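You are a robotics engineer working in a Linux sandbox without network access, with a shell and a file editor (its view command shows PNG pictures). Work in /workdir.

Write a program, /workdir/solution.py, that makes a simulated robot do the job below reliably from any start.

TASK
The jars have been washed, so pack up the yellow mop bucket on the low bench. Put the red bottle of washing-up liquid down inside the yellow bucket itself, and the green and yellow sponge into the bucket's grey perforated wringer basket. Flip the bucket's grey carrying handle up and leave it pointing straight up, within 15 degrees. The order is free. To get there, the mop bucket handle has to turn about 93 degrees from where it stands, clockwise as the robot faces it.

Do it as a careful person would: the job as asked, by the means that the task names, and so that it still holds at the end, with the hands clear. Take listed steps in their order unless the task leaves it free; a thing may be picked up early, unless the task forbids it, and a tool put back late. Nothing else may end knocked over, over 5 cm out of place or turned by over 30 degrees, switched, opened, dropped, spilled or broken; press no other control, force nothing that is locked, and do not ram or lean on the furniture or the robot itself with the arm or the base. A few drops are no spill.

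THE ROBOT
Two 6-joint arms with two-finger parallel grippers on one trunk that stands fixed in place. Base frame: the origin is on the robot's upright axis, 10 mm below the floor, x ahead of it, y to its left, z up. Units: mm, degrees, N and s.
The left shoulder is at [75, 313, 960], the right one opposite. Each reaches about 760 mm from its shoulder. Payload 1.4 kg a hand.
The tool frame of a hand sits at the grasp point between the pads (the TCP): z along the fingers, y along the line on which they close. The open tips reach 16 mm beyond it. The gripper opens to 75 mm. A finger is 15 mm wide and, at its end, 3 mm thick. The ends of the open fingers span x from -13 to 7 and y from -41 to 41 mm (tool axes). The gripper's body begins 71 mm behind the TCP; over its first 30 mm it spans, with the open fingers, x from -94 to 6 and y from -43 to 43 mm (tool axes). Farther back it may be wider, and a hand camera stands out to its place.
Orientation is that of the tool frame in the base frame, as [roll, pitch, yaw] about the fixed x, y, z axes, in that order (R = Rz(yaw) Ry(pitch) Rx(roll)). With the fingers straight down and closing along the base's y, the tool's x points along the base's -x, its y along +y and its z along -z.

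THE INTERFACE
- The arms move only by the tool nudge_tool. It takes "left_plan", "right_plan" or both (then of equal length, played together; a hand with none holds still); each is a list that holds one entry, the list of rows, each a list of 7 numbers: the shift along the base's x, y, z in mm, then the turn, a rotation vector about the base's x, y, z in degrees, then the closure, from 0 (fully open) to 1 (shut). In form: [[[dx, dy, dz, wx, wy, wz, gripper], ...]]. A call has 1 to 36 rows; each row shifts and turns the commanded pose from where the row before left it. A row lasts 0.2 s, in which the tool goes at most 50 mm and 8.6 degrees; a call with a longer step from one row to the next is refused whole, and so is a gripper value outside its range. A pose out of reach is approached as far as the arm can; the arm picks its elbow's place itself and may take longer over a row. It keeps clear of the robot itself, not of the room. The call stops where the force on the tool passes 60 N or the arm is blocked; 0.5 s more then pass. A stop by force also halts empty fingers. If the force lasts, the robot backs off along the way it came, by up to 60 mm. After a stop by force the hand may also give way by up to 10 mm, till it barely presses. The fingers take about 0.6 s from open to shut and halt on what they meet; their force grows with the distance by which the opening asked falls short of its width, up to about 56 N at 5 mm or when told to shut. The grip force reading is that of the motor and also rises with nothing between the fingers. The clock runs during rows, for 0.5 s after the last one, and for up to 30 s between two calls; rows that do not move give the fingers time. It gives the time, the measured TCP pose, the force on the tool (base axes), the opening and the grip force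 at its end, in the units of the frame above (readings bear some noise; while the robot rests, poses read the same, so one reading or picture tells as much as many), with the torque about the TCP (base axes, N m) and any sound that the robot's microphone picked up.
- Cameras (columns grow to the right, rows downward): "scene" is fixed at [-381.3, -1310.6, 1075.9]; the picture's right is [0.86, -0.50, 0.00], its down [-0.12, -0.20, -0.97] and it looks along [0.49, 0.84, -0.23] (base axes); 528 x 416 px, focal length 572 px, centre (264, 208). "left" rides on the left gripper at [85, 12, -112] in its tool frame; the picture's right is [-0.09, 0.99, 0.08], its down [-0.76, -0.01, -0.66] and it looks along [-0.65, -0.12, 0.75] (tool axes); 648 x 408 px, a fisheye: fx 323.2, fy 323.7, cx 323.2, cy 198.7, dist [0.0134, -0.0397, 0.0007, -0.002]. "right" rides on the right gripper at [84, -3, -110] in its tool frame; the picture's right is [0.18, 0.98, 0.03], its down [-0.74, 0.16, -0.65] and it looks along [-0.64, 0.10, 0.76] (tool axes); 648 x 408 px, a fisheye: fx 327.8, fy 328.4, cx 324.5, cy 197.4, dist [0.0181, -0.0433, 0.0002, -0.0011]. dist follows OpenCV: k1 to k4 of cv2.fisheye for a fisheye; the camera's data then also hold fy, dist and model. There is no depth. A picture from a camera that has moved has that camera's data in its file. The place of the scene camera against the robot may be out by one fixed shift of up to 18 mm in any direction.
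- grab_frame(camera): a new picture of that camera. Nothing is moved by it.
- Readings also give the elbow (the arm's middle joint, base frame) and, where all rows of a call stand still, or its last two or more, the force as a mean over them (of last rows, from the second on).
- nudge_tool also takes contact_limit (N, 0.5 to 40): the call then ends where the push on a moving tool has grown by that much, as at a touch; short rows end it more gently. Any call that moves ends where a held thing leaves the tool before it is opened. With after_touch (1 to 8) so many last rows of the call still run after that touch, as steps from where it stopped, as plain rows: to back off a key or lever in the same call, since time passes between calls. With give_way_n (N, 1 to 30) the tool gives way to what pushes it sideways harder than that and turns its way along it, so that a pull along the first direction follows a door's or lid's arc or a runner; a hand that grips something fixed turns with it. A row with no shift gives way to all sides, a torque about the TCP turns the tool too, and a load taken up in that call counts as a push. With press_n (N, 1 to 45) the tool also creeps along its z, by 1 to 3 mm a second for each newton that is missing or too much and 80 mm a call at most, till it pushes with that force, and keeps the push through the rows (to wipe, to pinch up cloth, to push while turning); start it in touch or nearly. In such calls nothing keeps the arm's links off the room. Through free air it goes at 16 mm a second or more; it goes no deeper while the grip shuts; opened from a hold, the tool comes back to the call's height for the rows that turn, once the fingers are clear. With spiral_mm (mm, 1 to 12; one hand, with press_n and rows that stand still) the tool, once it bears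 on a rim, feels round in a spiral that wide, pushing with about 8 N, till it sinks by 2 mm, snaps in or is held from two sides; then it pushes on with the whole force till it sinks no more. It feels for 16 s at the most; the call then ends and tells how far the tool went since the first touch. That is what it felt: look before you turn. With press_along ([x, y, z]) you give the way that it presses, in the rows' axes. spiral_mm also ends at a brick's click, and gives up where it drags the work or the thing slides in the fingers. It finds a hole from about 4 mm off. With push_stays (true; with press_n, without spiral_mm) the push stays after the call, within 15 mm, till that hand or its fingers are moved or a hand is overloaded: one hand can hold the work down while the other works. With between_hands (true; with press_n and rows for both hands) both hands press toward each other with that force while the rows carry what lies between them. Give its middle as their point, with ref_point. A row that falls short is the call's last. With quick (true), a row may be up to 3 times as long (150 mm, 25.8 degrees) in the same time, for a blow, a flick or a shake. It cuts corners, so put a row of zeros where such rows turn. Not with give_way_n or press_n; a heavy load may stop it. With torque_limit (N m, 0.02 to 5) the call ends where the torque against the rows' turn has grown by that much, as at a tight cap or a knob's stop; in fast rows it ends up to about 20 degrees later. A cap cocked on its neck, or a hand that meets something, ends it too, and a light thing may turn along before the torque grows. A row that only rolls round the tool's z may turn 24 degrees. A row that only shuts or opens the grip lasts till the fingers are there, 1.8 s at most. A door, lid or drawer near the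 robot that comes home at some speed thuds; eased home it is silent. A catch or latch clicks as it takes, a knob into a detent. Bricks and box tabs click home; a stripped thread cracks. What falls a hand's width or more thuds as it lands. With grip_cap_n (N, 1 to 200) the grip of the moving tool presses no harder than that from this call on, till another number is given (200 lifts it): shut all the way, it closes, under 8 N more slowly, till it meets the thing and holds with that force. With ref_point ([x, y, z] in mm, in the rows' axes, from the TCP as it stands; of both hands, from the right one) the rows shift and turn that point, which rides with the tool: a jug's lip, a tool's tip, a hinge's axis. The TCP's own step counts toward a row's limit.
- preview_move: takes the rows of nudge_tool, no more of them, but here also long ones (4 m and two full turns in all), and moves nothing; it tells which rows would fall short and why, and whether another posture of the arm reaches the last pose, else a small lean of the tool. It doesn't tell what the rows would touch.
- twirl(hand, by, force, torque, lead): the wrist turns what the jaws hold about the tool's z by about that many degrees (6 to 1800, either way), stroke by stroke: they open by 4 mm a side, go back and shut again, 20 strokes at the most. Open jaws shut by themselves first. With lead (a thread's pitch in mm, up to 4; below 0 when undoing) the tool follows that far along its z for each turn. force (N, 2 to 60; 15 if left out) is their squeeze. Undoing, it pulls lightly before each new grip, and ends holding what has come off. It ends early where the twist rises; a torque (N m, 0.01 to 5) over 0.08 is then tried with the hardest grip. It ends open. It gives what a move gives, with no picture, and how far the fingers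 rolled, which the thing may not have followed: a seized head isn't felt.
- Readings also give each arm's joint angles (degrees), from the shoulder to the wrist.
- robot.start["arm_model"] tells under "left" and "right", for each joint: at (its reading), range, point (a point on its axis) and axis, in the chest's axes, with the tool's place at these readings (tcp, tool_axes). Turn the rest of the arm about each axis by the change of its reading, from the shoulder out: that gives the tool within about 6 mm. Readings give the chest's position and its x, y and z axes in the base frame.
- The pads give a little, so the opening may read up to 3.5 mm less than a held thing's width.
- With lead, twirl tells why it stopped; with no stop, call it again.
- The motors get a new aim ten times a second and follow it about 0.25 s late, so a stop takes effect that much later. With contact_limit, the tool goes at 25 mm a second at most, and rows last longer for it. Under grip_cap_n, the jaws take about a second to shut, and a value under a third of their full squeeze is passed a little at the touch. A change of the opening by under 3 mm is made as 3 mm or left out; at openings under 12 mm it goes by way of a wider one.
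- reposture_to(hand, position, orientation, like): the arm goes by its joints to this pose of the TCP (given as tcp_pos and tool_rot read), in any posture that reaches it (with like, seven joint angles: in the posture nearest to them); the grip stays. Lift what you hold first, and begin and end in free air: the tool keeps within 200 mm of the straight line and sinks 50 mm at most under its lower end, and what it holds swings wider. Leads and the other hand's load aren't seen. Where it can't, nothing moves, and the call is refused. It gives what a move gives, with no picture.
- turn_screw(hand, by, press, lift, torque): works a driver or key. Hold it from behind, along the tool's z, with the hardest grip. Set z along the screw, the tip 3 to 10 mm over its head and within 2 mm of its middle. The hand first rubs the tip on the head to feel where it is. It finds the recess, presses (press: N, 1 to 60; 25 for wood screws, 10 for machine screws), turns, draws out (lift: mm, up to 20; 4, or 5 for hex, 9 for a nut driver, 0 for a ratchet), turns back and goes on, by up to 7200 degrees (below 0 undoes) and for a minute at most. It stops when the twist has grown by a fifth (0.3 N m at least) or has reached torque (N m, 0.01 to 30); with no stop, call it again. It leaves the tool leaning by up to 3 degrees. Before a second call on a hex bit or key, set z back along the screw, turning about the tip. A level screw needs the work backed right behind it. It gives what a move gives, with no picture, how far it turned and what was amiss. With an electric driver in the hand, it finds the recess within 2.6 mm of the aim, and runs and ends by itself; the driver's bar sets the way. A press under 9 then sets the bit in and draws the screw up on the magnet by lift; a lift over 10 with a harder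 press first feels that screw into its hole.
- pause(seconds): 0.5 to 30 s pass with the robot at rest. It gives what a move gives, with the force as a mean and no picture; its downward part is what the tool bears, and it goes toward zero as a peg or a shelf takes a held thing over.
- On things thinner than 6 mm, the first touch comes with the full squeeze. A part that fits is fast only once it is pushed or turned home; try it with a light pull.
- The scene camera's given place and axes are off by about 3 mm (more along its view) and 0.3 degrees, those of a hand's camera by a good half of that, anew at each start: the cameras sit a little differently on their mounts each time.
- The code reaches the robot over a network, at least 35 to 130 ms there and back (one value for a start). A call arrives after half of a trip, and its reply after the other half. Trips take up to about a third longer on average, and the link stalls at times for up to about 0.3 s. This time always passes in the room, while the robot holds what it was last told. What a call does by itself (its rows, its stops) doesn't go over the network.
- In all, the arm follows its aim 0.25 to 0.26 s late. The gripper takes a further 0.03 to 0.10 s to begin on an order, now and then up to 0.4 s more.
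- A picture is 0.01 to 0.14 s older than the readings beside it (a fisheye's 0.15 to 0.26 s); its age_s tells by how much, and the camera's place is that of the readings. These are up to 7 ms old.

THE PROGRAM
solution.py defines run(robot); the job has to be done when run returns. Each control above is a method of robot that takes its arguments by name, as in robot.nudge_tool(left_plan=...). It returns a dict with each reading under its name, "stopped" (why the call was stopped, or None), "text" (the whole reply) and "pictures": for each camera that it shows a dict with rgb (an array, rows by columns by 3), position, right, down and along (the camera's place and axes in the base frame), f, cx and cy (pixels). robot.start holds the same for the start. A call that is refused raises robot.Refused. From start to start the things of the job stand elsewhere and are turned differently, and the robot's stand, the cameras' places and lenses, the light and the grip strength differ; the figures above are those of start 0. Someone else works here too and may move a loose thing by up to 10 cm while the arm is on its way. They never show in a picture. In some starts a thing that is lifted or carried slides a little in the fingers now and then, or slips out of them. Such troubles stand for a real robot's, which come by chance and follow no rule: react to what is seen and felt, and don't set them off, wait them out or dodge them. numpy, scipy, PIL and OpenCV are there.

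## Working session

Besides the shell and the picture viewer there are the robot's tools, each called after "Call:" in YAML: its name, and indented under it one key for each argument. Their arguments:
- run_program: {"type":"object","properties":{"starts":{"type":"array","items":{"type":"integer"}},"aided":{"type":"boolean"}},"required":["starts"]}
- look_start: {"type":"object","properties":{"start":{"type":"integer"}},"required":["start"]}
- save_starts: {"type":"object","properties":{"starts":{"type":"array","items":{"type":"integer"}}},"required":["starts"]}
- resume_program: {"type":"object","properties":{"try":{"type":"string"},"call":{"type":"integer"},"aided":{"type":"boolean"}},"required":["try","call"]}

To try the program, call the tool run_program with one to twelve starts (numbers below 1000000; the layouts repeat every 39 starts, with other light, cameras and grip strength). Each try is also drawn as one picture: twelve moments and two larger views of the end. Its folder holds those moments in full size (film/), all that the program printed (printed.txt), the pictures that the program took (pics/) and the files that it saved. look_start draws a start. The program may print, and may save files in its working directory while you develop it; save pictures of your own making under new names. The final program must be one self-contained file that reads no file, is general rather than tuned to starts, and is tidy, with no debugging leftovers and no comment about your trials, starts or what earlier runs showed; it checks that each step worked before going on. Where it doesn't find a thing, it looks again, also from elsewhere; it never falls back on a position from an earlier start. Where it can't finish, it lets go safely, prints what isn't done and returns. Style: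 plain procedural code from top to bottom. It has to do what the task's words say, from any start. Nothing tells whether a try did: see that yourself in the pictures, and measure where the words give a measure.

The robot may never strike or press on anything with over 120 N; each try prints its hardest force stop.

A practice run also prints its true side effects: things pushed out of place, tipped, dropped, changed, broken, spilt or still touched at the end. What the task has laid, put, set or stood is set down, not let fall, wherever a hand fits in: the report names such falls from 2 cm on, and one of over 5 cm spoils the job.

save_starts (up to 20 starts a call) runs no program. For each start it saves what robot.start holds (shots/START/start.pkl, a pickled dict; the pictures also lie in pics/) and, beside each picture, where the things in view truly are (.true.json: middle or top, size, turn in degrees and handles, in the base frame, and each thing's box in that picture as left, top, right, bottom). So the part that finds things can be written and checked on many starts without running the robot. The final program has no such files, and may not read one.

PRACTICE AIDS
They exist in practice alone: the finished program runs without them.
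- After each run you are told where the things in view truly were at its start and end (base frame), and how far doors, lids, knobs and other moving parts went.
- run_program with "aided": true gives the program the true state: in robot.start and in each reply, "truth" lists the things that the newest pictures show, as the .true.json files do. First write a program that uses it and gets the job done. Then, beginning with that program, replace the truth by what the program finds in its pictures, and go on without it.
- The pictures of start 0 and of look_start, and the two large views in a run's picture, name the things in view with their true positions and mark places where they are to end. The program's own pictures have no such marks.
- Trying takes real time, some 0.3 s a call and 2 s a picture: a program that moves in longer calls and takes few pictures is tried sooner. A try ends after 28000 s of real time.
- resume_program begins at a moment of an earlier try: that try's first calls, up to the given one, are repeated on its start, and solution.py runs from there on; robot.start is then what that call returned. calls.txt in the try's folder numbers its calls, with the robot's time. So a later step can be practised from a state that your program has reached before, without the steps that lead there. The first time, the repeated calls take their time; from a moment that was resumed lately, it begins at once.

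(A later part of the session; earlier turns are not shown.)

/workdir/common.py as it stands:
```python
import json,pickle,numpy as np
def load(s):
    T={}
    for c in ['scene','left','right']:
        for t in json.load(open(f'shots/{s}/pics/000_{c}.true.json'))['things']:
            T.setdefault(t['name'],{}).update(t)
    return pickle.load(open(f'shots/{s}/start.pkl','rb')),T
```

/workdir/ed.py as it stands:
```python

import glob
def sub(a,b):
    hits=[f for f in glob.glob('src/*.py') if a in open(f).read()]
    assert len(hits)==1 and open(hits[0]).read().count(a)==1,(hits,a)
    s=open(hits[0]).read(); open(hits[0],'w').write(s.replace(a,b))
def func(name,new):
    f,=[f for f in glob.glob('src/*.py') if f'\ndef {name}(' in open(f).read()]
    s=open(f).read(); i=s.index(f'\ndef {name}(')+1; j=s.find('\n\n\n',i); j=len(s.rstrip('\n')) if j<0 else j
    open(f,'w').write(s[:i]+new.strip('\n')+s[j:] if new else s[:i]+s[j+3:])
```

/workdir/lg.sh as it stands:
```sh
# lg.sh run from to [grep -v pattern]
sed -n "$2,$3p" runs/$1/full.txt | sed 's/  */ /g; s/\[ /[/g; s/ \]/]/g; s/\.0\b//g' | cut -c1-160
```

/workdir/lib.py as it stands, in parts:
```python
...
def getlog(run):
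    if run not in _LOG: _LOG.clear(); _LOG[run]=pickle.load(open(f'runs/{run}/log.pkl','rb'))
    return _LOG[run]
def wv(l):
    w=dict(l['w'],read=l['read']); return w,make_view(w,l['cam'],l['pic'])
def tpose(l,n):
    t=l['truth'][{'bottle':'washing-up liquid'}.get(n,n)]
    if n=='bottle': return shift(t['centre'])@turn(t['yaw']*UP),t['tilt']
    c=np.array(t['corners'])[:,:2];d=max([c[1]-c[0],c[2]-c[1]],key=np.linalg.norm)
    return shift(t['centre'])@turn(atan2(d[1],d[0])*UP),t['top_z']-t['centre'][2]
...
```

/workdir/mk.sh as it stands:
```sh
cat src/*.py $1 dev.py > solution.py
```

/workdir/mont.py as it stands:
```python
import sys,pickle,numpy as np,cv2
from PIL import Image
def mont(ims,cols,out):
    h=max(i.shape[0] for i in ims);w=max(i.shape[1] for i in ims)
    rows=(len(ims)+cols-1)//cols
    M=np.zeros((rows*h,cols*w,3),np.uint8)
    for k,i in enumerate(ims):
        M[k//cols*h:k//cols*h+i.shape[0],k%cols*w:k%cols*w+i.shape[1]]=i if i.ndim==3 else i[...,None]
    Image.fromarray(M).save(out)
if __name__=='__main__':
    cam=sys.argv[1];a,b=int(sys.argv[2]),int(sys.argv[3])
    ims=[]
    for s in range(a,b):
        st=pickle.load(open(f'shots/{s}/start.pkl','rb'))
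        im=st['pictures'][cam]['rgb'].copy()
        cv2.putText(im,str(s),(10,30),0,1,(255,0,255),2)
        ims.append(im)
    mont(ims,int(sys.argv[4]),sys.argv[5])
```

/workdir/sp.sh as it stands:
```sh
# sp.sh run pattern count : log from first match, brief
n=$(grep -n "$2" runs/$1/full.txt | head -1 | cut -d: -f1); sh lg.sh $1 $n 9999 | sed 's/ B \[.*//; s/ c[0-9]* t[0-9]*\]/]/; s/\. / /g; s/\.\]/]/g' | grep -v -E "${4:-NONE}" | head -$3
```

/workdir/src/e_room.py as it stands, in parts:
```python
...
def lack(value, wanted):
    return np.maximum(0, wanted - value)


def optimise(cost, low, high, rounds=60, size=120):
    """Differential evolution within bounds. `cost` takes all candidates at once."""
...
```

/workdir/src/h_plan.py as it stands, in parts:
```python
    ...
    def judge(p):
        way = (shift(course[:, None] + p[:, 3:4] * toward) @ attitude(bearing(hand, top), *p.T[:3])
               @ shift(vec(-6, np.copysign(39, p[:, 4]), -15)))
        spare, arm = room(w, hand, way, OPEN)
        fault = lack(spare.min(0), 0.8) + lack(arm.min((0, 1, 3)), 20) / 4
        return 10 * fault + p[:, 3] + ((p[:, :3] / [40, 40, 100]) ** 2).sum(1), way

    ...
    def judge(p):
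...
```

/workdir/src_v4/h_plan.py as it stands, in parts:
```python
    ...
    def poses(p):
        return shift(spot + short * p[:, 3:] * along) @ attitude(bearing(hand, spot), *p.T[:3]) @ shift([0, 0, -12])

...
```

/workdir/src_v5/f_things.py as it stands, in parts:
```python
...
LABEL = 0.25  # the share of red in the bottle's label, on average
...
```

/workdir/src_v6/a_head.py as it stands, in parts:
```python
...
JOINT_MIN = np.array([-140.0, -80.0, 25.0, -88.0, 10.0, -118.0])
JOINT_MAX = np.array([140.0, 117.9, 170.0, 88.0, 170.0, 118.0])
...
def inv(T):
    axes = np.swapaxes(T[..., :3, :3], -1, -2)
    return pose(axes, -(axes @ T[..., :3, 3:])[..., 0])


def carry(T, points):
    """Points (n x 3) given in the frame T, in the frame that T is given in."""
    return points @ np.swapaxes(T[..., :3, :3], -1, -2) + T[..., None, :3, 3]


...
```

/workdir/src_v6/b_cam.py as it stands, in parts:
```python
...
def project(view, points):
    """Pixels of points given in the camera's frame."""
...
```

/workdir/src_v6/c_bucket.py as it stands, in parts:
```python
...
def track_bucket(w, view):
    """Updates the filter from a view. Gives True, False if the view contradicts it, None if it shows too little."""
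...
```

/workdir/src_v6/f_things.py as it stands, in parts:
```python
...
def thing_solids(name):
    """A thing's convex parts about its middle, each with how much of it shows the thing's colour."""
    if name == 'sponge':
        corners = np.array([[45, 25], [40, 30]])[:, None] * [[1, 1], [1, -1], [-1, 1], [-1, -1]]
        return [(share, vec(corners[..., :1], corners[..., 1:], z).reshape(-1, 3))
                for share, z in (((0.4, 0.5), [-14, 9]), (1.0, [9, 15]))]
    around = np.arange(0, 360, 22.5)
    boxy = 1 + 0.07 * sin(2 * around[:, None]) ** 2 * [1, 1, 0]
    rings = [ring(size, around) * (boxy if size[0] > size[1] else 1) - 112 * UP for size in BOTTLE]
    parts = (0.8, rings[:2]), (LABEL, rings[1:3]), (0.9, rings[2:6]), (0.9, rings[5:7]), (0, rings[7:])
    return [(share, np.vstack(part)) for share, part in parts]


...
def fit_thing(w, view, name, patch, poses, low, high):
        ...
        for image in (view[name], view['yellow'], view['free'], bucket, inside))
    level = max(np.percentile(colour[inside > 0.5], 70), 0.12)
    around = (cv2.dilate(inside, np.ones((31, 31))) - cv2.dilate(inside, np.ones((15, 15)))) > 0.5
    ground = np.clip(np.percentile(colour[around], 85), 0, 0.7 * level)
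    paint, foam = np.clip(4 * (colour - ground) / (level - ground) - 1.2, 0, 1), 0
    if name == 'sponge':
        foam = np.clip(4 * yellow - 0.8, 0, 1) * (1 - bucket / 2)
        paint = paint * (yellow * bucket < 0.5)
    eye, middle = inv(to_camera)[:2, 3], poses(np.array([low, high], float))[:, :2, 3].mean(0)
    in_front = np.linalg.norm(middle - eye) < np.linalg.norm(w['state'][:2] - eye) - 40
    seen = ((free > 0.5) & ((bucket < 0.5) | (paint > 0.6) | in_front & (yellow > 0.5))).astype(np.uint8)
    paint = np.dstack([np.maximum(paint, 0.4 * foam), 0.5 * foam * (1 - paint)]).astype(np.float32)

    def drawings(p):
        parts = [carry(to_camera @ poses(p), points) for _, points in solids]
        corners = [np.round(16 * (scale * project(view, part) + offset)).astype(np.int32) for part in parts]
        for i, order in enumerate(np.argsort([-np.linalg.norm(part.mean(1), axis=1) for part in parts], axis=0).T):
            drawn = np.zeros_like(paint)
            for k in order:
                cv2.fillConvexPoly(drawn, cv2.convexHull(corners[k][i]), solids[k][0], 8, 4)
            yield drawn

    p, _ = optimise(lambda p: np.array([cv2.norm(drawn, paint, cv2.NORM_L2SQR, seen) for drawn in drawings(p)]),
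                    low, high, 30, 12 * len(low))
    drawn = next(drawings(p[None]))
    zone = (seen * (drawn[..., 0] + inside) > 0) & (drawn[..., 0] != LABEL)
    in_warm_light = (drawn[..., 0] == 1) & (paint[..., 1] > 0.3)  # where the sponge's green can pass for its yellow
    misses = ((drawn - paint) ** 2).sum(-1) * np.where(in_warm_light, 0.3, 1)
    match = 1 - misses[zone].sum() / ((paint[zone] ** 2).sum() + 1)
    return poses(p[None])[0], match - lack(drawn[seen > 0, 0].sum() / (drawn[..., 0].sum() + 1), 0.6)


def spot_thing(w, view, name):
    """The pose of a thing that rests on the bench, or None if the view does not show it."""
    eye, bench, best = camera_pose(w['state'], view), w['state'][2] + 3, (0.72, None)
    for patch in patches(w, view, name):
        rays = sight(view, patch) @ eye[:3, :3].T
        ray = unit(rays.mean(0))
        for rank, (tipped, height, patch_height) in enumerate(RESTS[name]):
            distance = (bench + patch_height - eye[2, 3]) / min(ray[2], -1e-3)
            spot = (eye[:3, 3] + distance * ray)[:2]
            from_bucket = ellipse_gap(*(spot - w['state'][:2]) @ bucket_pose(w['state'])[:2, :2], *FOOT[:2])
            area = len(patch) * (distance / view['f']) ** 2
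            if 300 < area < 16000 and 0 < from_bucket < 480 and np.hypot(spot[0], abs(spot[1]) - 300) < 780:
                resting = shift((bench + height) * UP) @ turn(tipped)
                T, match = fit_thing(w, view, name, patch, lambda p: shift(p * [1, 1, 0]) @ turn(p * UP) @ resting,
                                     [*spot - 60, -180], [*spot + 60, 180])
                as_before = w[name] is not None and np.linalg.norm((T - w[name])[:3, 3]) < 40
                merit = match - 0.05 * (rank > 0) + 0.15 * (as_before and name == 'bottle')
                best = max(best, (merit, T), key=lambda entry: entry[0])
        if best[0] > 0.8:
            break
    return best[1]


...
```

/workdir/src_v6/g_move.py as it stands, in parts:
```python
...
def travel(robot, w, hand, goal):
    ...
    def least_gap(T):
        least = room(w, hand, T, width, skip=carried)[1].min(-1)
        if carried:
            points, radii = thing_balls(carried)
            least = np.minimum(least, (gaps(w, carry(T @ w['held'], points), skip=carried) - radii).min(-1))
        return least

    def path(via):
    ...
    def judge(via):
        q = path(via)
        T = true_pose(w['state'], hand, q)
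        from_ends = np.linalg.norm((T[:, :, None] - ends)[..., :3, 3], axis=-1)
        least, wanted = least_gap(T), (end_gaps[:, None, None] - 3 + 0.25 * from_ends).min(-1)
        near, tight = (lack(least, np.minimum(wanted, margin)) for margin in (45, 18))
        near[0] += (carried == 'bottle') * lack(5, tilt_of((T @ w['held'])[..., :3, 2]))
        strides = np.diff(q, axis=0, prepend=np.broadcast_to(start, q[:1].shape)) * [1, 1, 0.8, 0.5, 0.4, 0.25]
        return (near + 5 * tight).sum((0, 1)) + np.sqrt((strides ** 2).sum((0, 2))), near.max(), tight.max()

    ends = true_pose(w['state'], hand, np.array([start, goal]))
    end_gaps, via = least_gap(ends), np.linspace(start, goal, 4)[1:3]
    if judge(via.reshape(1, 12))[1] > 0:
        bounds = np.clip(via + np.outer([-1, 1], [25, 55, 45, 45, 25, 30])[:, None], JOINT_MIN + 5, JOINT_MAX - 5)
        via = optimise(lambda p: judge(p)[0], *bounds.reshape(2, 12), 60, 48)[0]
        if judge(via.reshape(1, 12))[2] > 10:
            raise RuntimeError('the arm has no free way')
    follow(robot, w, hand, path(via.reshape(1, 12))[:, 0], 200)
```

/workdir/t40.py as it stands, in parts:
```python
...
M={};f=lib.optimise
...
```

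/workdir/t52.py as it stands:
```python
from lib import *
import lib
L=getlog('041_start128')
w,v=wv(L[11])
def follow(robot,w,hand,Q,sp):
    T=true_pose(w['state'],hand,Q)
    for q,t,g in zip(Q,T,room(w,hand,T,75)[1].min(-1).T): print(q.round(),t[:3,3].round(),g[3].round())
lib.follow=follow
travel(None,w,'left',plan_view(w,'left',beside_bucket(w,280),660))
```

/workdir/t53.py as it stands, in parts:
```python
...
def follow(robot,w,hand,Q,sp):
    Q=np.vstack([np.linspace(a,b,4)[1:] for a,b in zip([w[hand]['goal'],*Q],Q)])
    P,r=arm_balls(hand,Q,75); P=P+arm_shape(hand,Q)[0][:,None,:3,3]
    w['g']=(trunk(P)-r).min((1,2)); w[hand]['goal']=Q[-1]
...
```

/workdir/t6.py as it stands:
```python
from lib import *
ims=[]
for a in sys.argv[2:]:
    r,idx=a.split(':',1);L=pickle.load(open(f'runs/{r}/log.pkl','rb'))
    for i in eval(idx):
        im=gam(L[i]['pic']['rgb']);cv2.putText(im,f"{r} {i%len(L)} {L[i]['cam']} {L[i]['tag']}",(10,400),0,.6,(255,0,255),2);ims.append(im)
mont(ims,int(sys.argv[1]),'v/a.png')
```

View /workdir/v/a.png

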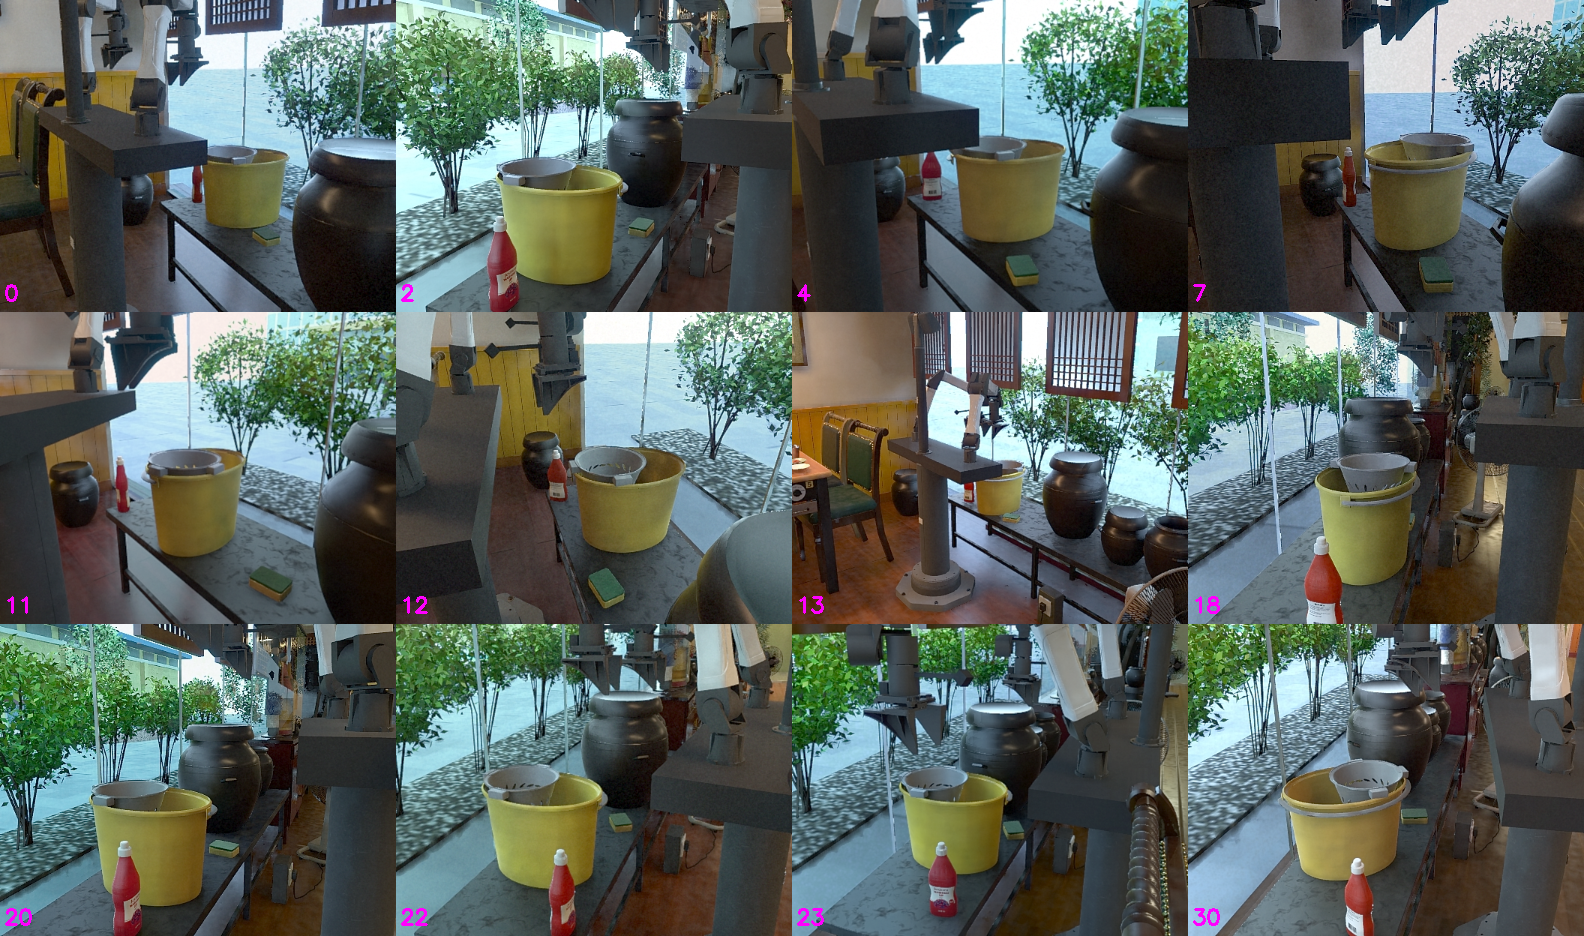

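```bash
cd /workdir && export OMP_NUM_THREADS=1 OPENBLAS_NUM_THREADS=1 && python - <<'E'
from ed import *
sub('''    end_gaps, via = least_gap(ends), np.linspace(start, goal, 4)[1:3]
    if judge(via.reshape(1, 12))[1] > 0:
        bounds = np.clip(via + np.outer([-1, 1], [25, 55, 45, 45, 25, 30])[:, None], JOINT_MIN + 5, JOINT_MAX - 5)
        via = optimise(lambda p: judge(p)[0], *bounds.reshape(2, 12), 60, 48)[0]
        if judge(via.reshape(1, 12))[2] > 10:
            raise RuntimeError('the arm has no free way')
    follow(robot, w, hand, path(via.reshape(1, 12))[:, 0], 200)''',
'''    end_gaps, direct = least_gap(ends), np.linspace(start, goal, 4)[1:3]
    via = direct.reshape(1, 12)
    for leeway, rounds, want in (([25, 55, 45, 45, 25, 30], 60, 1), ([55, 60, 60, 60, 30, 60], 150, 2)):
        if judge(via)[want] > 2:
            bounds = np.clip(direct + np.outer([-1, 1], leeway)[:, None], JOINT_MIN + 5, JOINT_MAX - 5)
            detour = optimise(lambda p: judge(p)[0], *bounds.reshape(2, 12), rounds, 48)[0][None]
            via = min(via, detour, key=lambda p: judge(p)[0])
    if judge(via)[2] > 10:
        raise RuntimeError('the arm has no free way')
    follow(robot, w, hand, path(via)[:, 0], 200)''')
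sub("return (near + 5 * tight).sum((0, 1))","return (near + tight * (5 + tight)).sum((0, 1))")
E
sed -i "s/        if len(sys.argv)>2 and tag in.*//" t53.py
time (python t53.py '[11]*6' r > /tmp/a.txt 2>&1 & python t53.py '[11]*6' r > /tmp/b.txt 2>&1; wait); sort -n /tmp/a.txt /tmp/b.txt | grep ' '; python t52.py | awk 'NR%2==0'
```

```text
[ 34. -10. 103.  67.  89.   7.] [ 272.  452. 1031.] -7.0
[ 32. -11. 112.  64.  88.  13.] [257. 444. 994.] -3.0
[ 31. -11. 120.  61.  88.  20.] [239. 434. 959.] 7.0
[ 30. -12. 128.  58.  87.  26.] [216. 423. 925.] 27.0
[ 35.   5. 125.  52.  84.  27.] [221. 459. 879.] 19.0
[ 40.  22. 122.  45.  81.  28.] [210. 488. 820.] 29.0
[ 45.  39. 119.  39.  77.  28.] [183. 503. 755.] 30.0
[ 50.  56. 116.  33.  74.  29.] [141. 500. 687.] 32.0
[ 61.  58. 102.  45.  81.  22.] [144. 536. 696.] 51.0
[72. 61. 88. 58. 89. 14.] [134. 577. 716.] 53.0
[83. 64. 74. 70. 96.  6.] [109. 616. 747.] 52.0
[ 94.  66.  60.  82. 104.  -1.] [ 72. 649. 786.] 50.0
real	1m52.749s
user	3m20.614s
sys	0m4.960s
```

```bash
cd /workdir && export OMP_NUM_THREADS=1 OPENBLAS_NUM_THREADS=1 && cat t48.py t42.py; python t48.py; sh sp.sh 041_start166 'plan sponge' 24 'settle'
```

```text
from lib import *
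ims=[]
for run,i in (('039_start88',47),('041_start166',38)):
    import re
    if run[:3]=='041': i=int(re.search(r'\[(\d+) [^\n]*spot sponge right None',open(f'runs/{run}/full.txt').read().split('wipe',1)[1]).group(1))
    L=getlog(run);w,v=wv(L[i]);track_bucket(w,v);P=tpose(L[i],'sponge')[0][:3,3]
    p=patches(w,v,'sponge')[0];rest=shift((w['state'][2]+33)*UP)@turn([90,0,0])
    T,m=fit_thing(w,v,'sponge',p,lambda p:shift(p*[1,1,0])@turn(p*UP)@rest,[*P[:2]-60,-180],[*P[:2]+60,180])
    ims+=[crop(w,v,'sponge',T,260,f'{m:.2f}'),crop(w,v,'sponge',T,260,img=(255*np.clip(np.dstack([v['yellow'],3*v['sponge'],0*v['yellow']]),0,1)).astype(np.uint8))]
cv2.imwrite('v/a.png',np.hstack(ims)[...,::-1])
# sponge views cache: spot + refit errors
from lib import *
from multiprocessing import Pool
name=sys.argv[1]
def collect(run):
    txt=open(f'runs/{run}/full.txt').read();L=getlog(run);import re
    return [(run,int(i),k,L[int(i)]) for i,k in re.findall(r'\[(\d+) c\d+ t\d+\] (spot|refit) '+name,txt) if not run.startswith('025') or 15<int(i)<24]
if len(sys.argv)>2:
    pickle.dump([x for a in sys.argv[2:] for p in sorted(glob.glob('runs/'+a)) for x in collect(os.path.basename(p))],open(f'cache_{name}.pkl','wb'))
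D=[d for d in pickle.load(open(f'cache_{name}.pkl','rb')) if d[1] not in(5,8)]
def one(j):
    run,i,k,l=D[j];w,v=wv(l);track_bucket(w,v);import lib
    M={};f=lib.fit_thing
    def g(*a):
        r=f(*a);M['m']=max(M.get('m',-9),r[1]);return r
    lib.fit_thing=g
    r=spot_thing(w,v,name) if k=='spot' else refit_thing(w,v,name)
    lib.fit_thing=f
    T=tpose(l,name)[0];d=np.linalg.norm(camera_pose(w['state'],v)[:3,3]-T[:3,3])
    k=k if k=='refit' else 'lying' if name=='bottle' and tpose(l,name)[1]>45 else 'near' if d<400 else 'far'
    if r is None: return run,i,k,None,M.get('m',-9)
    P=r if k!='refit' else shift(r)@w[name]
    return run,i,k,np.r_[(P-T)[:3,3],(atan2(P[1,0],P[0,0])-atan2(T[1,0],T[0,0])+90)%180-90],M.get('m',1)
if __name__=='__main__':
    R=Pool(2).map(one,range(len(D)))
    for k in sorted({r[2] for r in R if r[3] is not None}):
        E=np.array([r[3] for r in R if r[2]==k and r[3] is not None]);m=[r[4] for r in R if r[2]==k and r[3] is not None]
        print(k,len(E),'sd',E.std(0),'max',abs(E).max(0),'match',np.percentile(m,[0,5,50]),'none',[(r[0][:3]+'_'+r[0][9:],r[1],round(float(r[4]),2)) for r in R if r[2]==k and r[3] is None])
[29] plan sponge right [114.6 10.7] q [11 123 -44 32 108 84] held [27 4 -5]
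[29] wipe right 30 [18 40 -26 29 0] 565
[29] plan sponge right [50 1.3] q [8 127 -6 29 89 101] held [-2 -1 4]
[29] wipe right 30 [-18 40 25 29 -1] 565
[29] plan sponge right [56.1 1.7] q [8 126 -10 29 88 101] held [27 -6 4]
[29] wipe right 30 [18 40 -26 29 1] 565
[29] plan sponge right [63.6 5.8] q [12 125 -16 30 111 86] held [-9 -3 8]
[29] mv draw_sponge_near r lag [-1.2 0.6 -0.1] w 75 0.1
[29] mv draw_sponge_near r lag [5.8 1.7 4.7] w 75 0.1
[29] mv draw_sponge_near r lag [-3.1 0.1 -1.7] w 75 0.1
[29] mv draw_sponge_near r lag [-3 -0.1 -1.7] w 75 0
[31] spot sponge right None 0.2
[32] spot sponge right None -0.6
[33] spot sponge scene [11.3 2.6 10.8] dyaw -88 tilt 90/33 0.88
[34] spot sponge right None 0.26
[35] spot sponge left None 0.12
[36] spot sponge scene [11.5 4.3 10.4] dyaw -89 tilt 90/33 0.88
[37] spot sponge right None 0.31
[38] spot sponge left None 0.26
[39] spot sponge scene [11.9 1.7 10.2] dyaw -88 tilt 90/33 0.88
[40] spot sponge right None 0.24
[41] spot sponge left [6.3 -2.5 -5.1] dyaw -0 tilt 90/33 0.79
[42] spot sponge right None 0.21
[43] spot sponge left None 0.21
```

View /workdir/v/a.png

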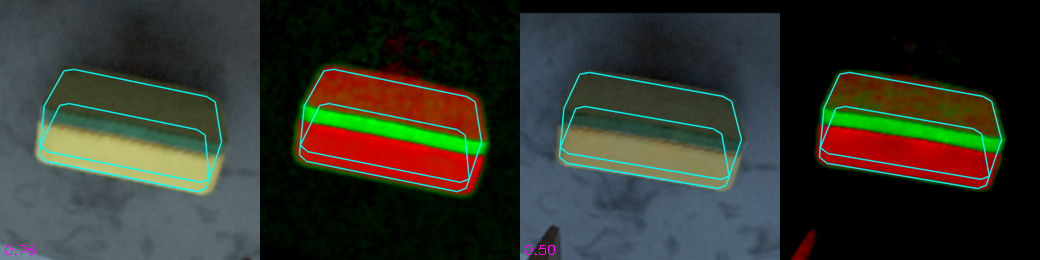

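```bash
cd /workdir && export OMP_NUM_THREADS=1 OPENBLAS_NUM_THREADS=1 && python - <<'E'
from ed import *
s=open('src/f_things.py').read()
i=s.index("    paint = np.dstack([np.maximum(paint, 0.4 * foam)"); j=s.index("\n\n\ndef spot_thing")
s=s[:i]+'''    paint = np.dstack([np.maximum(paint, 0.4 * foam), 0.5 * foam * (1 - paint)])
    shares = np.array([(0, 0), *(share for share, _ in solids)])
    misfit = ((paint - shares[:, None, None]) ** 2).sum(-1) * seen
    if name == 'sponge' and abs(middle[2, 2]) < 0.5:
        misfit[2] = np.minimum(misfit[2], misfit[1] + 0.04)  # lit from the room, the green can pass for yellow

    def drawings(p):
        """For each pose, the number of the solid that shows in each pixel."""
        parts = [carry(to_camera @ poses(p), points) for _, points in solids]
        corners = [np.round(16 * (scale * project(view, part) + offset)).astype(np.int32) for part in parts]
        for i, order in enumerate(np.argsort([-np.linalg.norm(part.mean(1), axis=1) for part in parts], axis=0).T):
            drawn = np.zeros(seen.shape, np.uint8)
            for k in order.tolist():
                cv2.fillConvexPoly(drawn, cv2.convexHull(corners[k][i]), k + 1, 8, 4)
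            yield drawn

    def misses(drawn):
        return np.take_along_axis(misfit, drawn[None], 0)[0]

    p, _ = optimise(lambda p: np.array([misses(drawn).sum() for drawn in drawings(p)]), low, high, 30, 12 * len(low))
    drawn = next(drawings(p[None]))
    coloured = shares[drawn, 0]
    zone = seen & (coloured + inside > 0) & (coloured != LABEL)
    match = 1 - misses(drawn)[zone].sum() / (misfit[0][zone].sum() + 1)
    return poses(p[None])[0], match - lack(coloured[seen].sum() / (coloured.sum() + 1), 0.6)'''+s[j:]
open('src/f_things.py','w').write(s)
sub('''    eye, middle = inv(to_camera)[:2, 3], poses(np.array([low, high], float))[:, :2, 3].mean(0)
    in_front = np.linalg.norm(middle - eye) < np.linalg.norm(w['state'][:2] - eye) - 40
    seen = ((free > 0.5) & ((bucket < 0.5) | (paint > 0.6) | in_front & (yellow > 0.5))).astype(np.uint8)
''','''    eye, middle = inv(to_camera)[:2, 3], poses(np.add(low, high)[None] / 2)[0]
    in_front = np.linalg.norm(middle[:2, 3] - eye) < np.linalg.norm(w['state'][:2] - eye) - 40
    seen = (free > 0.5) & ((bucket < 0.5) | (paint > 0.6) | in_front & (yellow > 0.5))
''')
sub('''each with how much of it shows the thing's colour."""''','''each with how much it shows the thing's colour and that of foam."""''')
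sub("(((0.4, 0.5), [-14, 9]), (1.0, [9, 15]))","(((0.4, 0.5), [-14, 9]), ((1, 0), [9, 15]))")
sub("    return [(share, np.vstack(part)) for share, part in parts]","    return [((share, 0), np.vstack(part)) for share, part in parts]")
E
python t48.py; time python t42.py sponge; time python t42.py bottle
```

```text
far 1 sd [0. 0. 0. 0.] max [1.07 6.59 1.06 1.27] match [0.95 0.95 0.95] none [('023_33', 27, -9.0)]
near 47 sd [3.92 2.72 2.45 0.9 ] max [15.47  6.39  8.04  2.85] match [0.92 0.94 0.97] none []
refit 56 sd [6.31 5.78 3.64 0.99] max [20.65 14.51 10.41  2.34] match [0.92 0.94 0.98] none []
far 2 sd [0.8  0.14 0.17 0.79] max [3.74 1.25 3.8  6.1 ] match [0.85 0.85 0.89] none [('026_19', 6, -9.0), ('026_32', 6, 0.08), ('026_35', 6, -9.0), ('026_6', 6, -9.0)]
lying 131 sd [12.29  8.44 21.07 18.08] max [58.27 40.18 94.06 79.64] match [0.67 0.83 0.95] none [('026_32', 20, 0.01), ('029_32', 28, -9.0), ('029_32', 37, -9.0), ('029_32', 58, -9.0), ('029_32', 67, -9.0), ('029_32', 88, -9.0), ('029_32', 97, -9.0), ('029_32', 118, -9.0), ('029_32', 127, -9.0)]
near 53 sd [3.7  2.57 2.69 2.68] max [9.92 6.86 9.51 7.01] match [0.85 0.86 0.95] none []
refit 88 sd [5.35 4.26 3.58 3.29] max [16.62 18.43  8.79 11.  ] match [0.84 0.92 0.97] none [('026_14', 33, 0.3), ('026_14', 40, 0.44), ('026_32', 23, -0.59), ('026_32', 26, -0.68), ('026_32', 29, -0.36), ('026_32', 32, -0.7), ('026_35', 21, 0.58), ('026_35', 24, 0.52), ('026_35', 27, 0.58), ('026_35', 30, 0.57)]
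real	0m25.275s
user	0m45.431s
sys	0m0.653s

real	1m17.489s
user	2m19.980s
sys	0m1.684s
```

View /workdir/v/a.png

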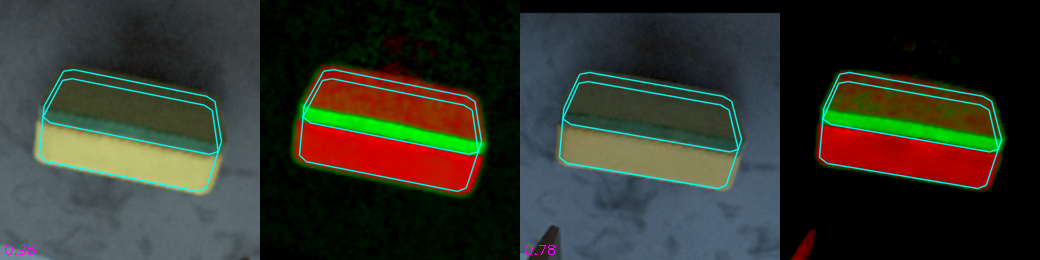

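```bash
cd /workdir && export OMP_NUM_THREADS=1 OPENBLAS_NUM_THREADS=1 && python - <<'E'
from ed import *
sub("misfit[1] + 0.04)  # lit from the room, the green can pass for yellow","0.3 * misfit[1] + 0.03)  # lit from the room, its green looks olive")
E
cat >> t48.py <<'E'
for run,I in (('039_start88',[47]),('041_start166',[31,34,35,37,38,41])):
    L=getlog(run)
    for i in I:
        w,v=wv(L[i]);track_bucket(w,v);import lib;f=lib.fit_thing;M=[]
        lib.fit_thing=lambda *a:(lambda r:(M.append(round(float(r[1]),2)),r)[1])(f(*a))
        T=spot_thing(w,v,'sponge');lib.fit_thing=f;print(run,i,M[:8],None if T is None else (T-tpose(L[i],'sponge')[0])[:3,3])
E
python t48.py; sh mk.sh
```

```text
039_start88 47 [-0.07, 0.96, 0.67, 0.81] [12.23 -4.88 -1.39]
041_start166 31 [-0.72, 0.91, 0.32, 0.65] [ 5.58 -3.06 -4.25]
041_start166 34 [-0.73, 0.93, 0.36, 0.71] [ 6.15 -2.76 -4.37]
041_start166 35 [-0.82, 0.87, 0.06, 0.69] [ 8.95 -4.14 -4.59]
041_start166 37 [-0.73, 0.93, 0.35, 0.69] [ 6.33 -2.68 -4.6 ]
041_start166 38 [-0.28, 0.84, -0.07, 0.74, -0.27, 0.84, -0.01, 0.77] [ 6.27  2.69 -4.83]
041_start166 41 [-0.96, 0.96, 0.15, 0.87] [ 6.85 -5.16 -5.08]
```

Call:
run_program:
  starts: [88,166,128,49]
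  aided: true

```text
start 88: the program ran to its end; ended at 577 s after 232 calls; force stops 0; side effects: none; picture: runs/042_start88/film.png
truly, at the start (base frame, mm): washing-up liquid middle [534.0, 383.0, 496.0], turned 71.0 degrees; mop bucket top [640.0, 171.0, 388.0], turned -169.0 degrees; sponge middle [612.0, -180.0, 400.0]; mop bucket top [487.0, 141.0, 541.0], turned -169.0 degrees; mop bucket handle middle [533.0, 245.0, 625.0], turned to 93.0 degrees (shut 93.0, open -93.0)
truly, at the end (base frame, mm): washing-up liquid middle [655.0, 160.0, 500.0], turned 107.0 degrees; mop bucket top [624.0, 163.0, 388.0], turned -170.0 degrees; sponge middle [475.0, 132.0, 557.0]; mop bucket top [471.0, 137.0, 541.0], turned -170.0 degrees; mop bucket handle middle [535.0, 148.0, 723.0], turned to 0.3 degrees (shut 93.0, open -93.0); jar lid middle [557.0, -482.0, 801.0], turned -105.0 degrees
truly, parts that move: mop bucket handle turns from 93 (shut) to -93 (open) degrees: 93 at the start, 0.3 to 93 on the way, 0.3 at the end
Done: the bucket is packed and its handle is up.

start 166: the program ran to its end; ended at 503 s after 199 calls; force stops 0; side effects: none; picture: runs/042_start166/film.png
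truly, at the start (base frame, mm): washing-up liquid middle [534.0, 383.0, 496.0], turned 71.0 degrees; mop bucket top [640.0, 171.0, 388.0], turned -169.0 degrees; sponge middle [612.0, -180.0, 400.0]; mop bucket top [487.0, 141.0, 541.0], turned -169.0 degrees; mop bucket handle middle [533.0, 245.0, 625.0], turned to 93.0 degrees (shut 93.0, open -93.0)
truly, at the end (base frame, mm): washing-up liquid middle [648.0, 172.0, 500.0], turned 114.0 degrees; mop bucket top [618.0, 159.0, 388.0], turned -169.0 degrees; sponge middle [470.0, 126.0, 557.0]; mop bucket top [466.0, 130.0, 541.0], turned -169.0 degrees; mop bucket handle middle [530.0, 143.0, 723.0], turned to 0.6 degrees (shut 93.0, open -93.0); jar lid middle [557.0, -482.0, 801.0], turned -105.0 degrees
truly, parts that move: mop bucket handle turns from 93 (shut) to -93 (open) degrees: 93 at the start, 0.6 to 93 on the way, 0.6 at the end
Done: the bucket is packed and its handle is up.

start 128: the program ran to its end; ended at 322 s after 143 calls; force stops 0; side effects: none; picture: runs/042_start128/film.png
truly, at the start (base frame, mm): washing-up liquid middle [46.0, 557.0, 487.0], turned -70.0 degrees; mop bucket top [418.0, 464.0, 378.0], turned -123.0 degrees; sponge middle [585.0, 127.0, 390.0]; mop bucket top [334.0, 334.0, 531.0], turned -123.0 degrees; mop bucket handle middle [291.0, 438.0, 615.0], turned to 93.0 degrees (shut 93.0, open -93.0)
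truly, at the end (base frame, mm): washing-up liquid middle [410.0, 485.0, 491.0], turned -14.0 degrees; mop bucket top [420.0, 462.0, 378.0], turned -122.0 degrees; sponge middle [340.0, 327.0, 547.0]; mop bucket top [337.0, 331.0, 531.0], turned -122.0 degrees; mop bucket handle middle [370.0, 387.0, 713.0], turned to 1.0 degrees (shut 93.0, open -93.0)
truly, parts that move: mop bucket handle turns from 93 (shut) to -93 (open) degrees: 93 at the start, 1 to 93 on the way, 1 at the end
Done: the bucket is packed and its handle is up.

start 49: the program ran to its end; ended at 1329 s after 410 calls; force stops 0; side effects: washing up liquid on the floor; washing up liquid was dropped, not set down; washing-up liquid was let fall 49 cm into its place; picture: runs/042_start49/film.png
truly, at the start (base frame, mm): washing-up liquid middle [534.0, 383.0, 496.0], turned 71.0 degrees; mop bucket top [640.0, 171.0, 388.0], turned -169.0 degrees; sponge middle [612.0, -180.0, 400.0]; mop bucket top [487.0, 141.0, 541.0], turned -169.0 degrees; mop bucket handle middle [533.0, 245.0, 625.0], turned to 93.0 degrees (shut 93.0, open -93.0)
truly, at the end (base frame, mm): washing-up liquid middle [246.0, 168.0, 26.0], turned -112.0 degrees; mop bucket top [625.0, 147.0, 388.0], turned -171.0 degrees; sponge middle [480.0, 118.0, 557.0]; mop bucket top [472.0, 124.0, 541.0], turned -171.0 degrees; mop bucket handle middle [536.0, 134.0, 723.0], turned to 0.3 degrees (shut 93.0, open -93.0); jar lid middle [557.0, -482.0, 801.0], turned -105.0 degrees
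truly, parts that move: mop bucket handle turns from 93 (shut) to -93 (open) degrees: 93 at the start, 0.3 to 93 on the way, 0.3 at the end
! 60 heard: thud, thud, thud, thud
Mishap: stopped in row 27 (left hand): the held thing left the tool; the commanded pose is
Mishap: the bottle is not to be seen on the bench
Mishap: the bottle is not to be seen on the bench
Mishap: the bottle is not to be seen on the bench
Mishap: the bottle is not to be seen on the bench
Mishap: the bottle is not to be seen on the bench
! 308 right hand out of reach, approached as far as the arm can: row 13 (row 13: joint 2 a
Mishap: a pose is out of reach
Not done: putting the bottle in.
```

```bash
cd /workdir && export OMP_NUM_THREADS=1 OPENBLAS_NUM_THREADS=1 && sh sp.sh 042_start49 'plan bottle' 34 'push' && cat > t55.py <<'E'
from lib import *
np.set_printoptions(precision=0)
# all losses of the bottle: where, when
for r in sorted(glob.glob('runs/0[2-9]*/calls.pkl')):
    C=pickle.load(open(r,'rb'));t0=None
    for i,(name,kw,rep) in enumerate(C):
        if name!='nudge_tool' or 'left_plan' not in kw: continue
        rows=np.array(kw['left_plan'][0])
        if len(rows)==1 and rows[0,6]==1 and 20<rep['left_width']<40: t0,p0=rep['t'],np.array(rep['left_tcp_pos'])
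        if rep.get('stopped') and 'left the tool' in rep['stopped'] and t0:
            print(r[5:-10],f"{rep['t']-t0:.0f}s",np.array(rep['left_tcp_pos'])-p0,end=' | ');t0=None
E
python t55.py
```

```text
[11] plan bottle left [0 3.7] q [18 78 89 -18 124 38] held [59 -0 64]
[11] plan bottle left [0 0] q [16 77 85 -8 117 38] held [50 0 71]
[14] mv drag l lag [-2.9 0.5 -1.8] w 75 0.1
[14] mv drag l lag [0.3 -1.8 -0.6] w 75 0
[15] grip drag l lag [11.1 -0.3 -0.3] w 40.5 56.1
[15] mv drag l lag [13.6 1.1 3.2] w 39.2 49.1
[15] mv drag l lag [16.8 0.2 3.7] w 39 47.5
[15] mv drag l lag [16.7 -0.1 3.7] w 38.8 57.1
[15] mv drag l lag [18.7 -2 4.6] w 38.8 57.2
[15] fl relax l lag [2.7 -1.2 -1.5] w 38.8 57.9
[16] grip drag l lag [2.6 -1.3 -1] w 74.8 0
[16] mv drag l lag [-3 1.9 -0.4] w 74.8 0
drawn [-29.5 -5.6 0] [-15.1 -13.4 2] 189
[21] spot bottle left [8.7 -2.7 -0.8] dyaw 0 tilt 0/0 0.77
[21] plan bottle left [0 0.1] q [17 76 85 -5 121 44] held [51 0 70]
[22] refit bottle [1.2 -1.4 -3.3] 0.97 was [8.7 -2.7 -0.8] dyaw 0 tilt 0/0
[22] mv pick_up l lag [2.2 -0.5 0.9] w 74.8 0
[23] refit bottle [3.9 -3.1 -2.3] 0.96 was [9.9 -4 -4.1] dyaw 0 tilt 0/0
[23] mv pick_up l lag [0.6 -0.6 -0.9] w 74.8 0.2
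[23] mv take_hold l lag [0 -1 -1.2] w 74.8 0.1
[24] grip take_hold l lag [1.6 -0.5 -1.5] w 29 57.9
[24] mv pick_up l lag [15.8 -1.4 14.9] w 28.5 58.1 [20.8 -6.4 -6.4] dyaw 2 tilt 3/4
[24] place 0.4 [-116.1 -16.8 23.7 1.5 -0.1 -0.1] l lag [0.5 0.7 0.9] w 28.5 57.9 W 4.7 [18.9 -3.6 -7.9] dyaw 2 tilt 0/2
! 60 heard: thud, thud, thud, thud
Mishap: stopped in row 27 (left hand): the held thing left the tool; the commanded pose is now the measured one
[28] packed bottle False [289.6 -80.4 -353.8] 90
[29] spot bottle left None 0.96
[30] spot bottle left [40.2 -555.5 381.2] dyaw -46 tilt 90/90 0.4
[31] spot bottle right None 0.4
[32] spot bottle left None -0.24
[33] spot bottle scene [62.6 -224.2 468.3] dyaw 67 tilt 0/90 0.83
[34] spot bottle right None 0.09
[35] spot bottle right None -0.71
[36] spot bottle scene [-195.4 122.8 381.4] dyaw 82 tilt 90/90 0.95
022_start24 3s [26. -8. 57.] | 023_start38 25s [-126. -346.  137.] | 026_start6 3s [16.  4. 64.] | 026_start6 3s [17.  4. 54.] | 033_start14 3s [22.  7. 56.] | 033_start14 2s [ 8.  4. 39.] | 034_start32 12s [ 87.  20. 224.] | 036_start114 2s [15. -0. 45.] | 036_start85 2s [16.  5. 46.] | 036_start85 3s [10.  4. 48.] | 037_start114 3s [17. -1. 47.] | 037_start114 3s [15. -2. 44.] | 037_start114 2s [ 6. -1. 44.] | 037_start6 3s [26.  6. 53.] | 037_start6 3s [25.  5. 53.] | 037_start6 3s [25.  6. 52.] | 037_start82 2s [16.  5. 45.] | 037_start82 2s [13.  4. 41.] | 037_start82 2s [13.  2. 40.] | 037_start85 2s [15.  7. 43.] | 038_start81 3s [22.  0. 49.] | 038_start81 2s [22.  1. 48.] | 038_start81 3s [24.  0. 51.] | 038_start87 3s [22.  3. 60.] | 038_start87 3s [16.  2. 52.] | 038_start87 3s [19.  3. 58.] | 039_start128 204s [ 439. -411. -136.] | 041_start88 3s [31.  4. 75.] | 042_start49 16s [-10. -34. 304.] | 
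```

```bash
cd /workdir && export OMP_NUM_THREADS=1 OPENBLAS_NUM_THREADS=1 && cat t45.py; python t45.py '042*'; sh lg.sh 042_start49 1 200 | grep -E '^\[2[3-4] ' ; python - <<'E'
from lib import *
C=pickle.load(open('runs/042_start49/calls.pkl','rb'))
for i in range(54,62):
    n,kw,r=C[i]
    if n=='nudge_tool': print(i,len(kw['left_plan'][0]),r['t'],r['left_tcp_pos'],r['left_tool_rot'],r['left_width'],r['left_grasp_force'],r['left_wrist_force'],np.abs(np.array(kw['left_plan'][0])[:,:6]).max(0))
E
python t6.py 3 '042_start49:[23,24,25]'
```

```text
# bottle grips: true cap position in the tool frame, width, outcome
from lib import *
import re
for p in sorted(x for a in sys.argv[1:] for x in glob.glob('runs/'+a)):
    run=os.path.basename(p);txt=open(p+'/full.txt').read().split('\n')
    idx=[(n,int(m.group(1)),int(m.group(2))) for n,l in enumerate(txt) for m in [re.match(r'\[(\d+) c(\d+) t\d+\] grip (?:take_hold|pick_up).* w [\d.]+ ([\d.]+)',l)] if m and float(m.group(3))>30]
    if not idx: continue
    L=getlog(run);C=pickle.load(open(p+'/calls.pkl','rb'))
    for n,i,c in idx:
        l=L[i];w,v=wv(l);h=l['cam']
        if l['read'][h+'_width']>36 : continue
        held=inv(tool_pose(w,h))@w['bottle']
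        ev=[(k-c,C[k][2][h+'_width']) for k in range(c,min(c+45,len(C))) if C[k][2].get('stopped') and 'left the' in C[k][2]['stopped']]
        d=refit_thing(w,v,'bottle')
        cap=None if d is None else carry(inv(tool_pose(w,h))@shift(d)@w['bottle'],vec([0],0,CAP))[0].round()
        tl=[int(x) for t in txt[n:n+14] for x in re.findall(r'mv (?:put_in|set_down).* tilt \d+/(\d+)',t)]
        print(run[:3]+'_'+run[9:],i,'w',l['read'][h+'_width'],'slope',round(atan2(held[0,3],held[2,3])),'cap',cap,'tilt',max(tl or [-1]),ev or '')
042_128 14 w 29.9 slope 24 cap [-5. -3.  1.] tilt 1 
042_166 24 w 30.0 slope 38 cap [ 0. -5.  1.] tilt 1 
042_49 24 w 29.0 slope 37 cap [-3. -5. -9.] tilt -1 [(4, 0.0)]
042_88 24 w 30.2 slope 34 cap [-7. -3. -1.] tilt 1 
[23 c52 t129] refit bottle [3.9 -3.1 -2.3] 0.96 was [9.9 -4. -4.1] dyaw 0 tilt 0/0 B [8.5 -5.2 -4.] [536, 140] 93
[23 c53 t131] mv pick_up l lag [0.6 -0.6 -0.9] w 74.8 0.2 B [8.5 -5.2 -4.] [536, 140] 93
[23 c54 t133] mv take_hold l lag [0. -1. -1.2] w 74.8 0.1 B [8.5 -5.2 -4.] [536, 140] 93
[24 c56 t134] grip take_hold l lag [1.6 -0.5 -1.5] w 29 57.9 B [8.5 -5.2 -4.] [536, 140] 93
[24 c57 t138] mv pick_up l lag [15.8 -1.4 14.9] w 28.5 58.1 [20.8 -6.4 -6.4] dyaw 2 tilt 3/4 B [8.5 -5.2 -4.] [536, 140] 93
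[24 c60 t141] place 0.4 [-116.1 -16.8 23.7 1.5 -0.1 -0.1] l lag [0.5 0.7 0.9] w 28.5 57.9 W 4.7 [18.9 -3.6 -7.9] dyaw 2 tilt 0/2
54 1 134.5 [537.1, 375.0, 573.4] [-176.4, 37.3, 146.7] 29.0 57.9 [-2.6, -0.7, 1.6] [0. 0. 0. 0. 0. 0.]
56 12 137.6 [551.2, 374.1, 629.9] [-177.6, 39.8, 145.7] 28.5 58.1 [6.7, 3.2, -10.2] [ 4.97  0.77 10.59  0.08  1.    0.14]
57 4 138.9 [542.7, 373.6, 625.3] [-176.3, 38.5, 146.8] 28.5 57.7 [-1.3, -0.2, -1.6] [4.85 0.27 4.95 0.08 1.   0.16]
58 3 140.1 [540.1, 376.3, 622.5] [-176.6, 37.8, 146.4] 28.5 58.0 [-2.3, -0.3, -0.5] [3.51 0.99 5.28 0.32 0.54 0.  ]
59 3 141.2 [535.9, 376.2, 615.9] [-176.7, 37.3, 146.6] 28.5 57.9 [1.0, -0.7, 0.1] [2.31 0.41 3.8  0.03 0.31 0.09]
60 36 150.8 [527.3, 340.7, 877.0] [-178.9, 37.5, -146.9] 0.0 45.4 [-0.6, -0.8, 0.6] [34.63 23.9  18.69  0.35  0.99  7.18]
```

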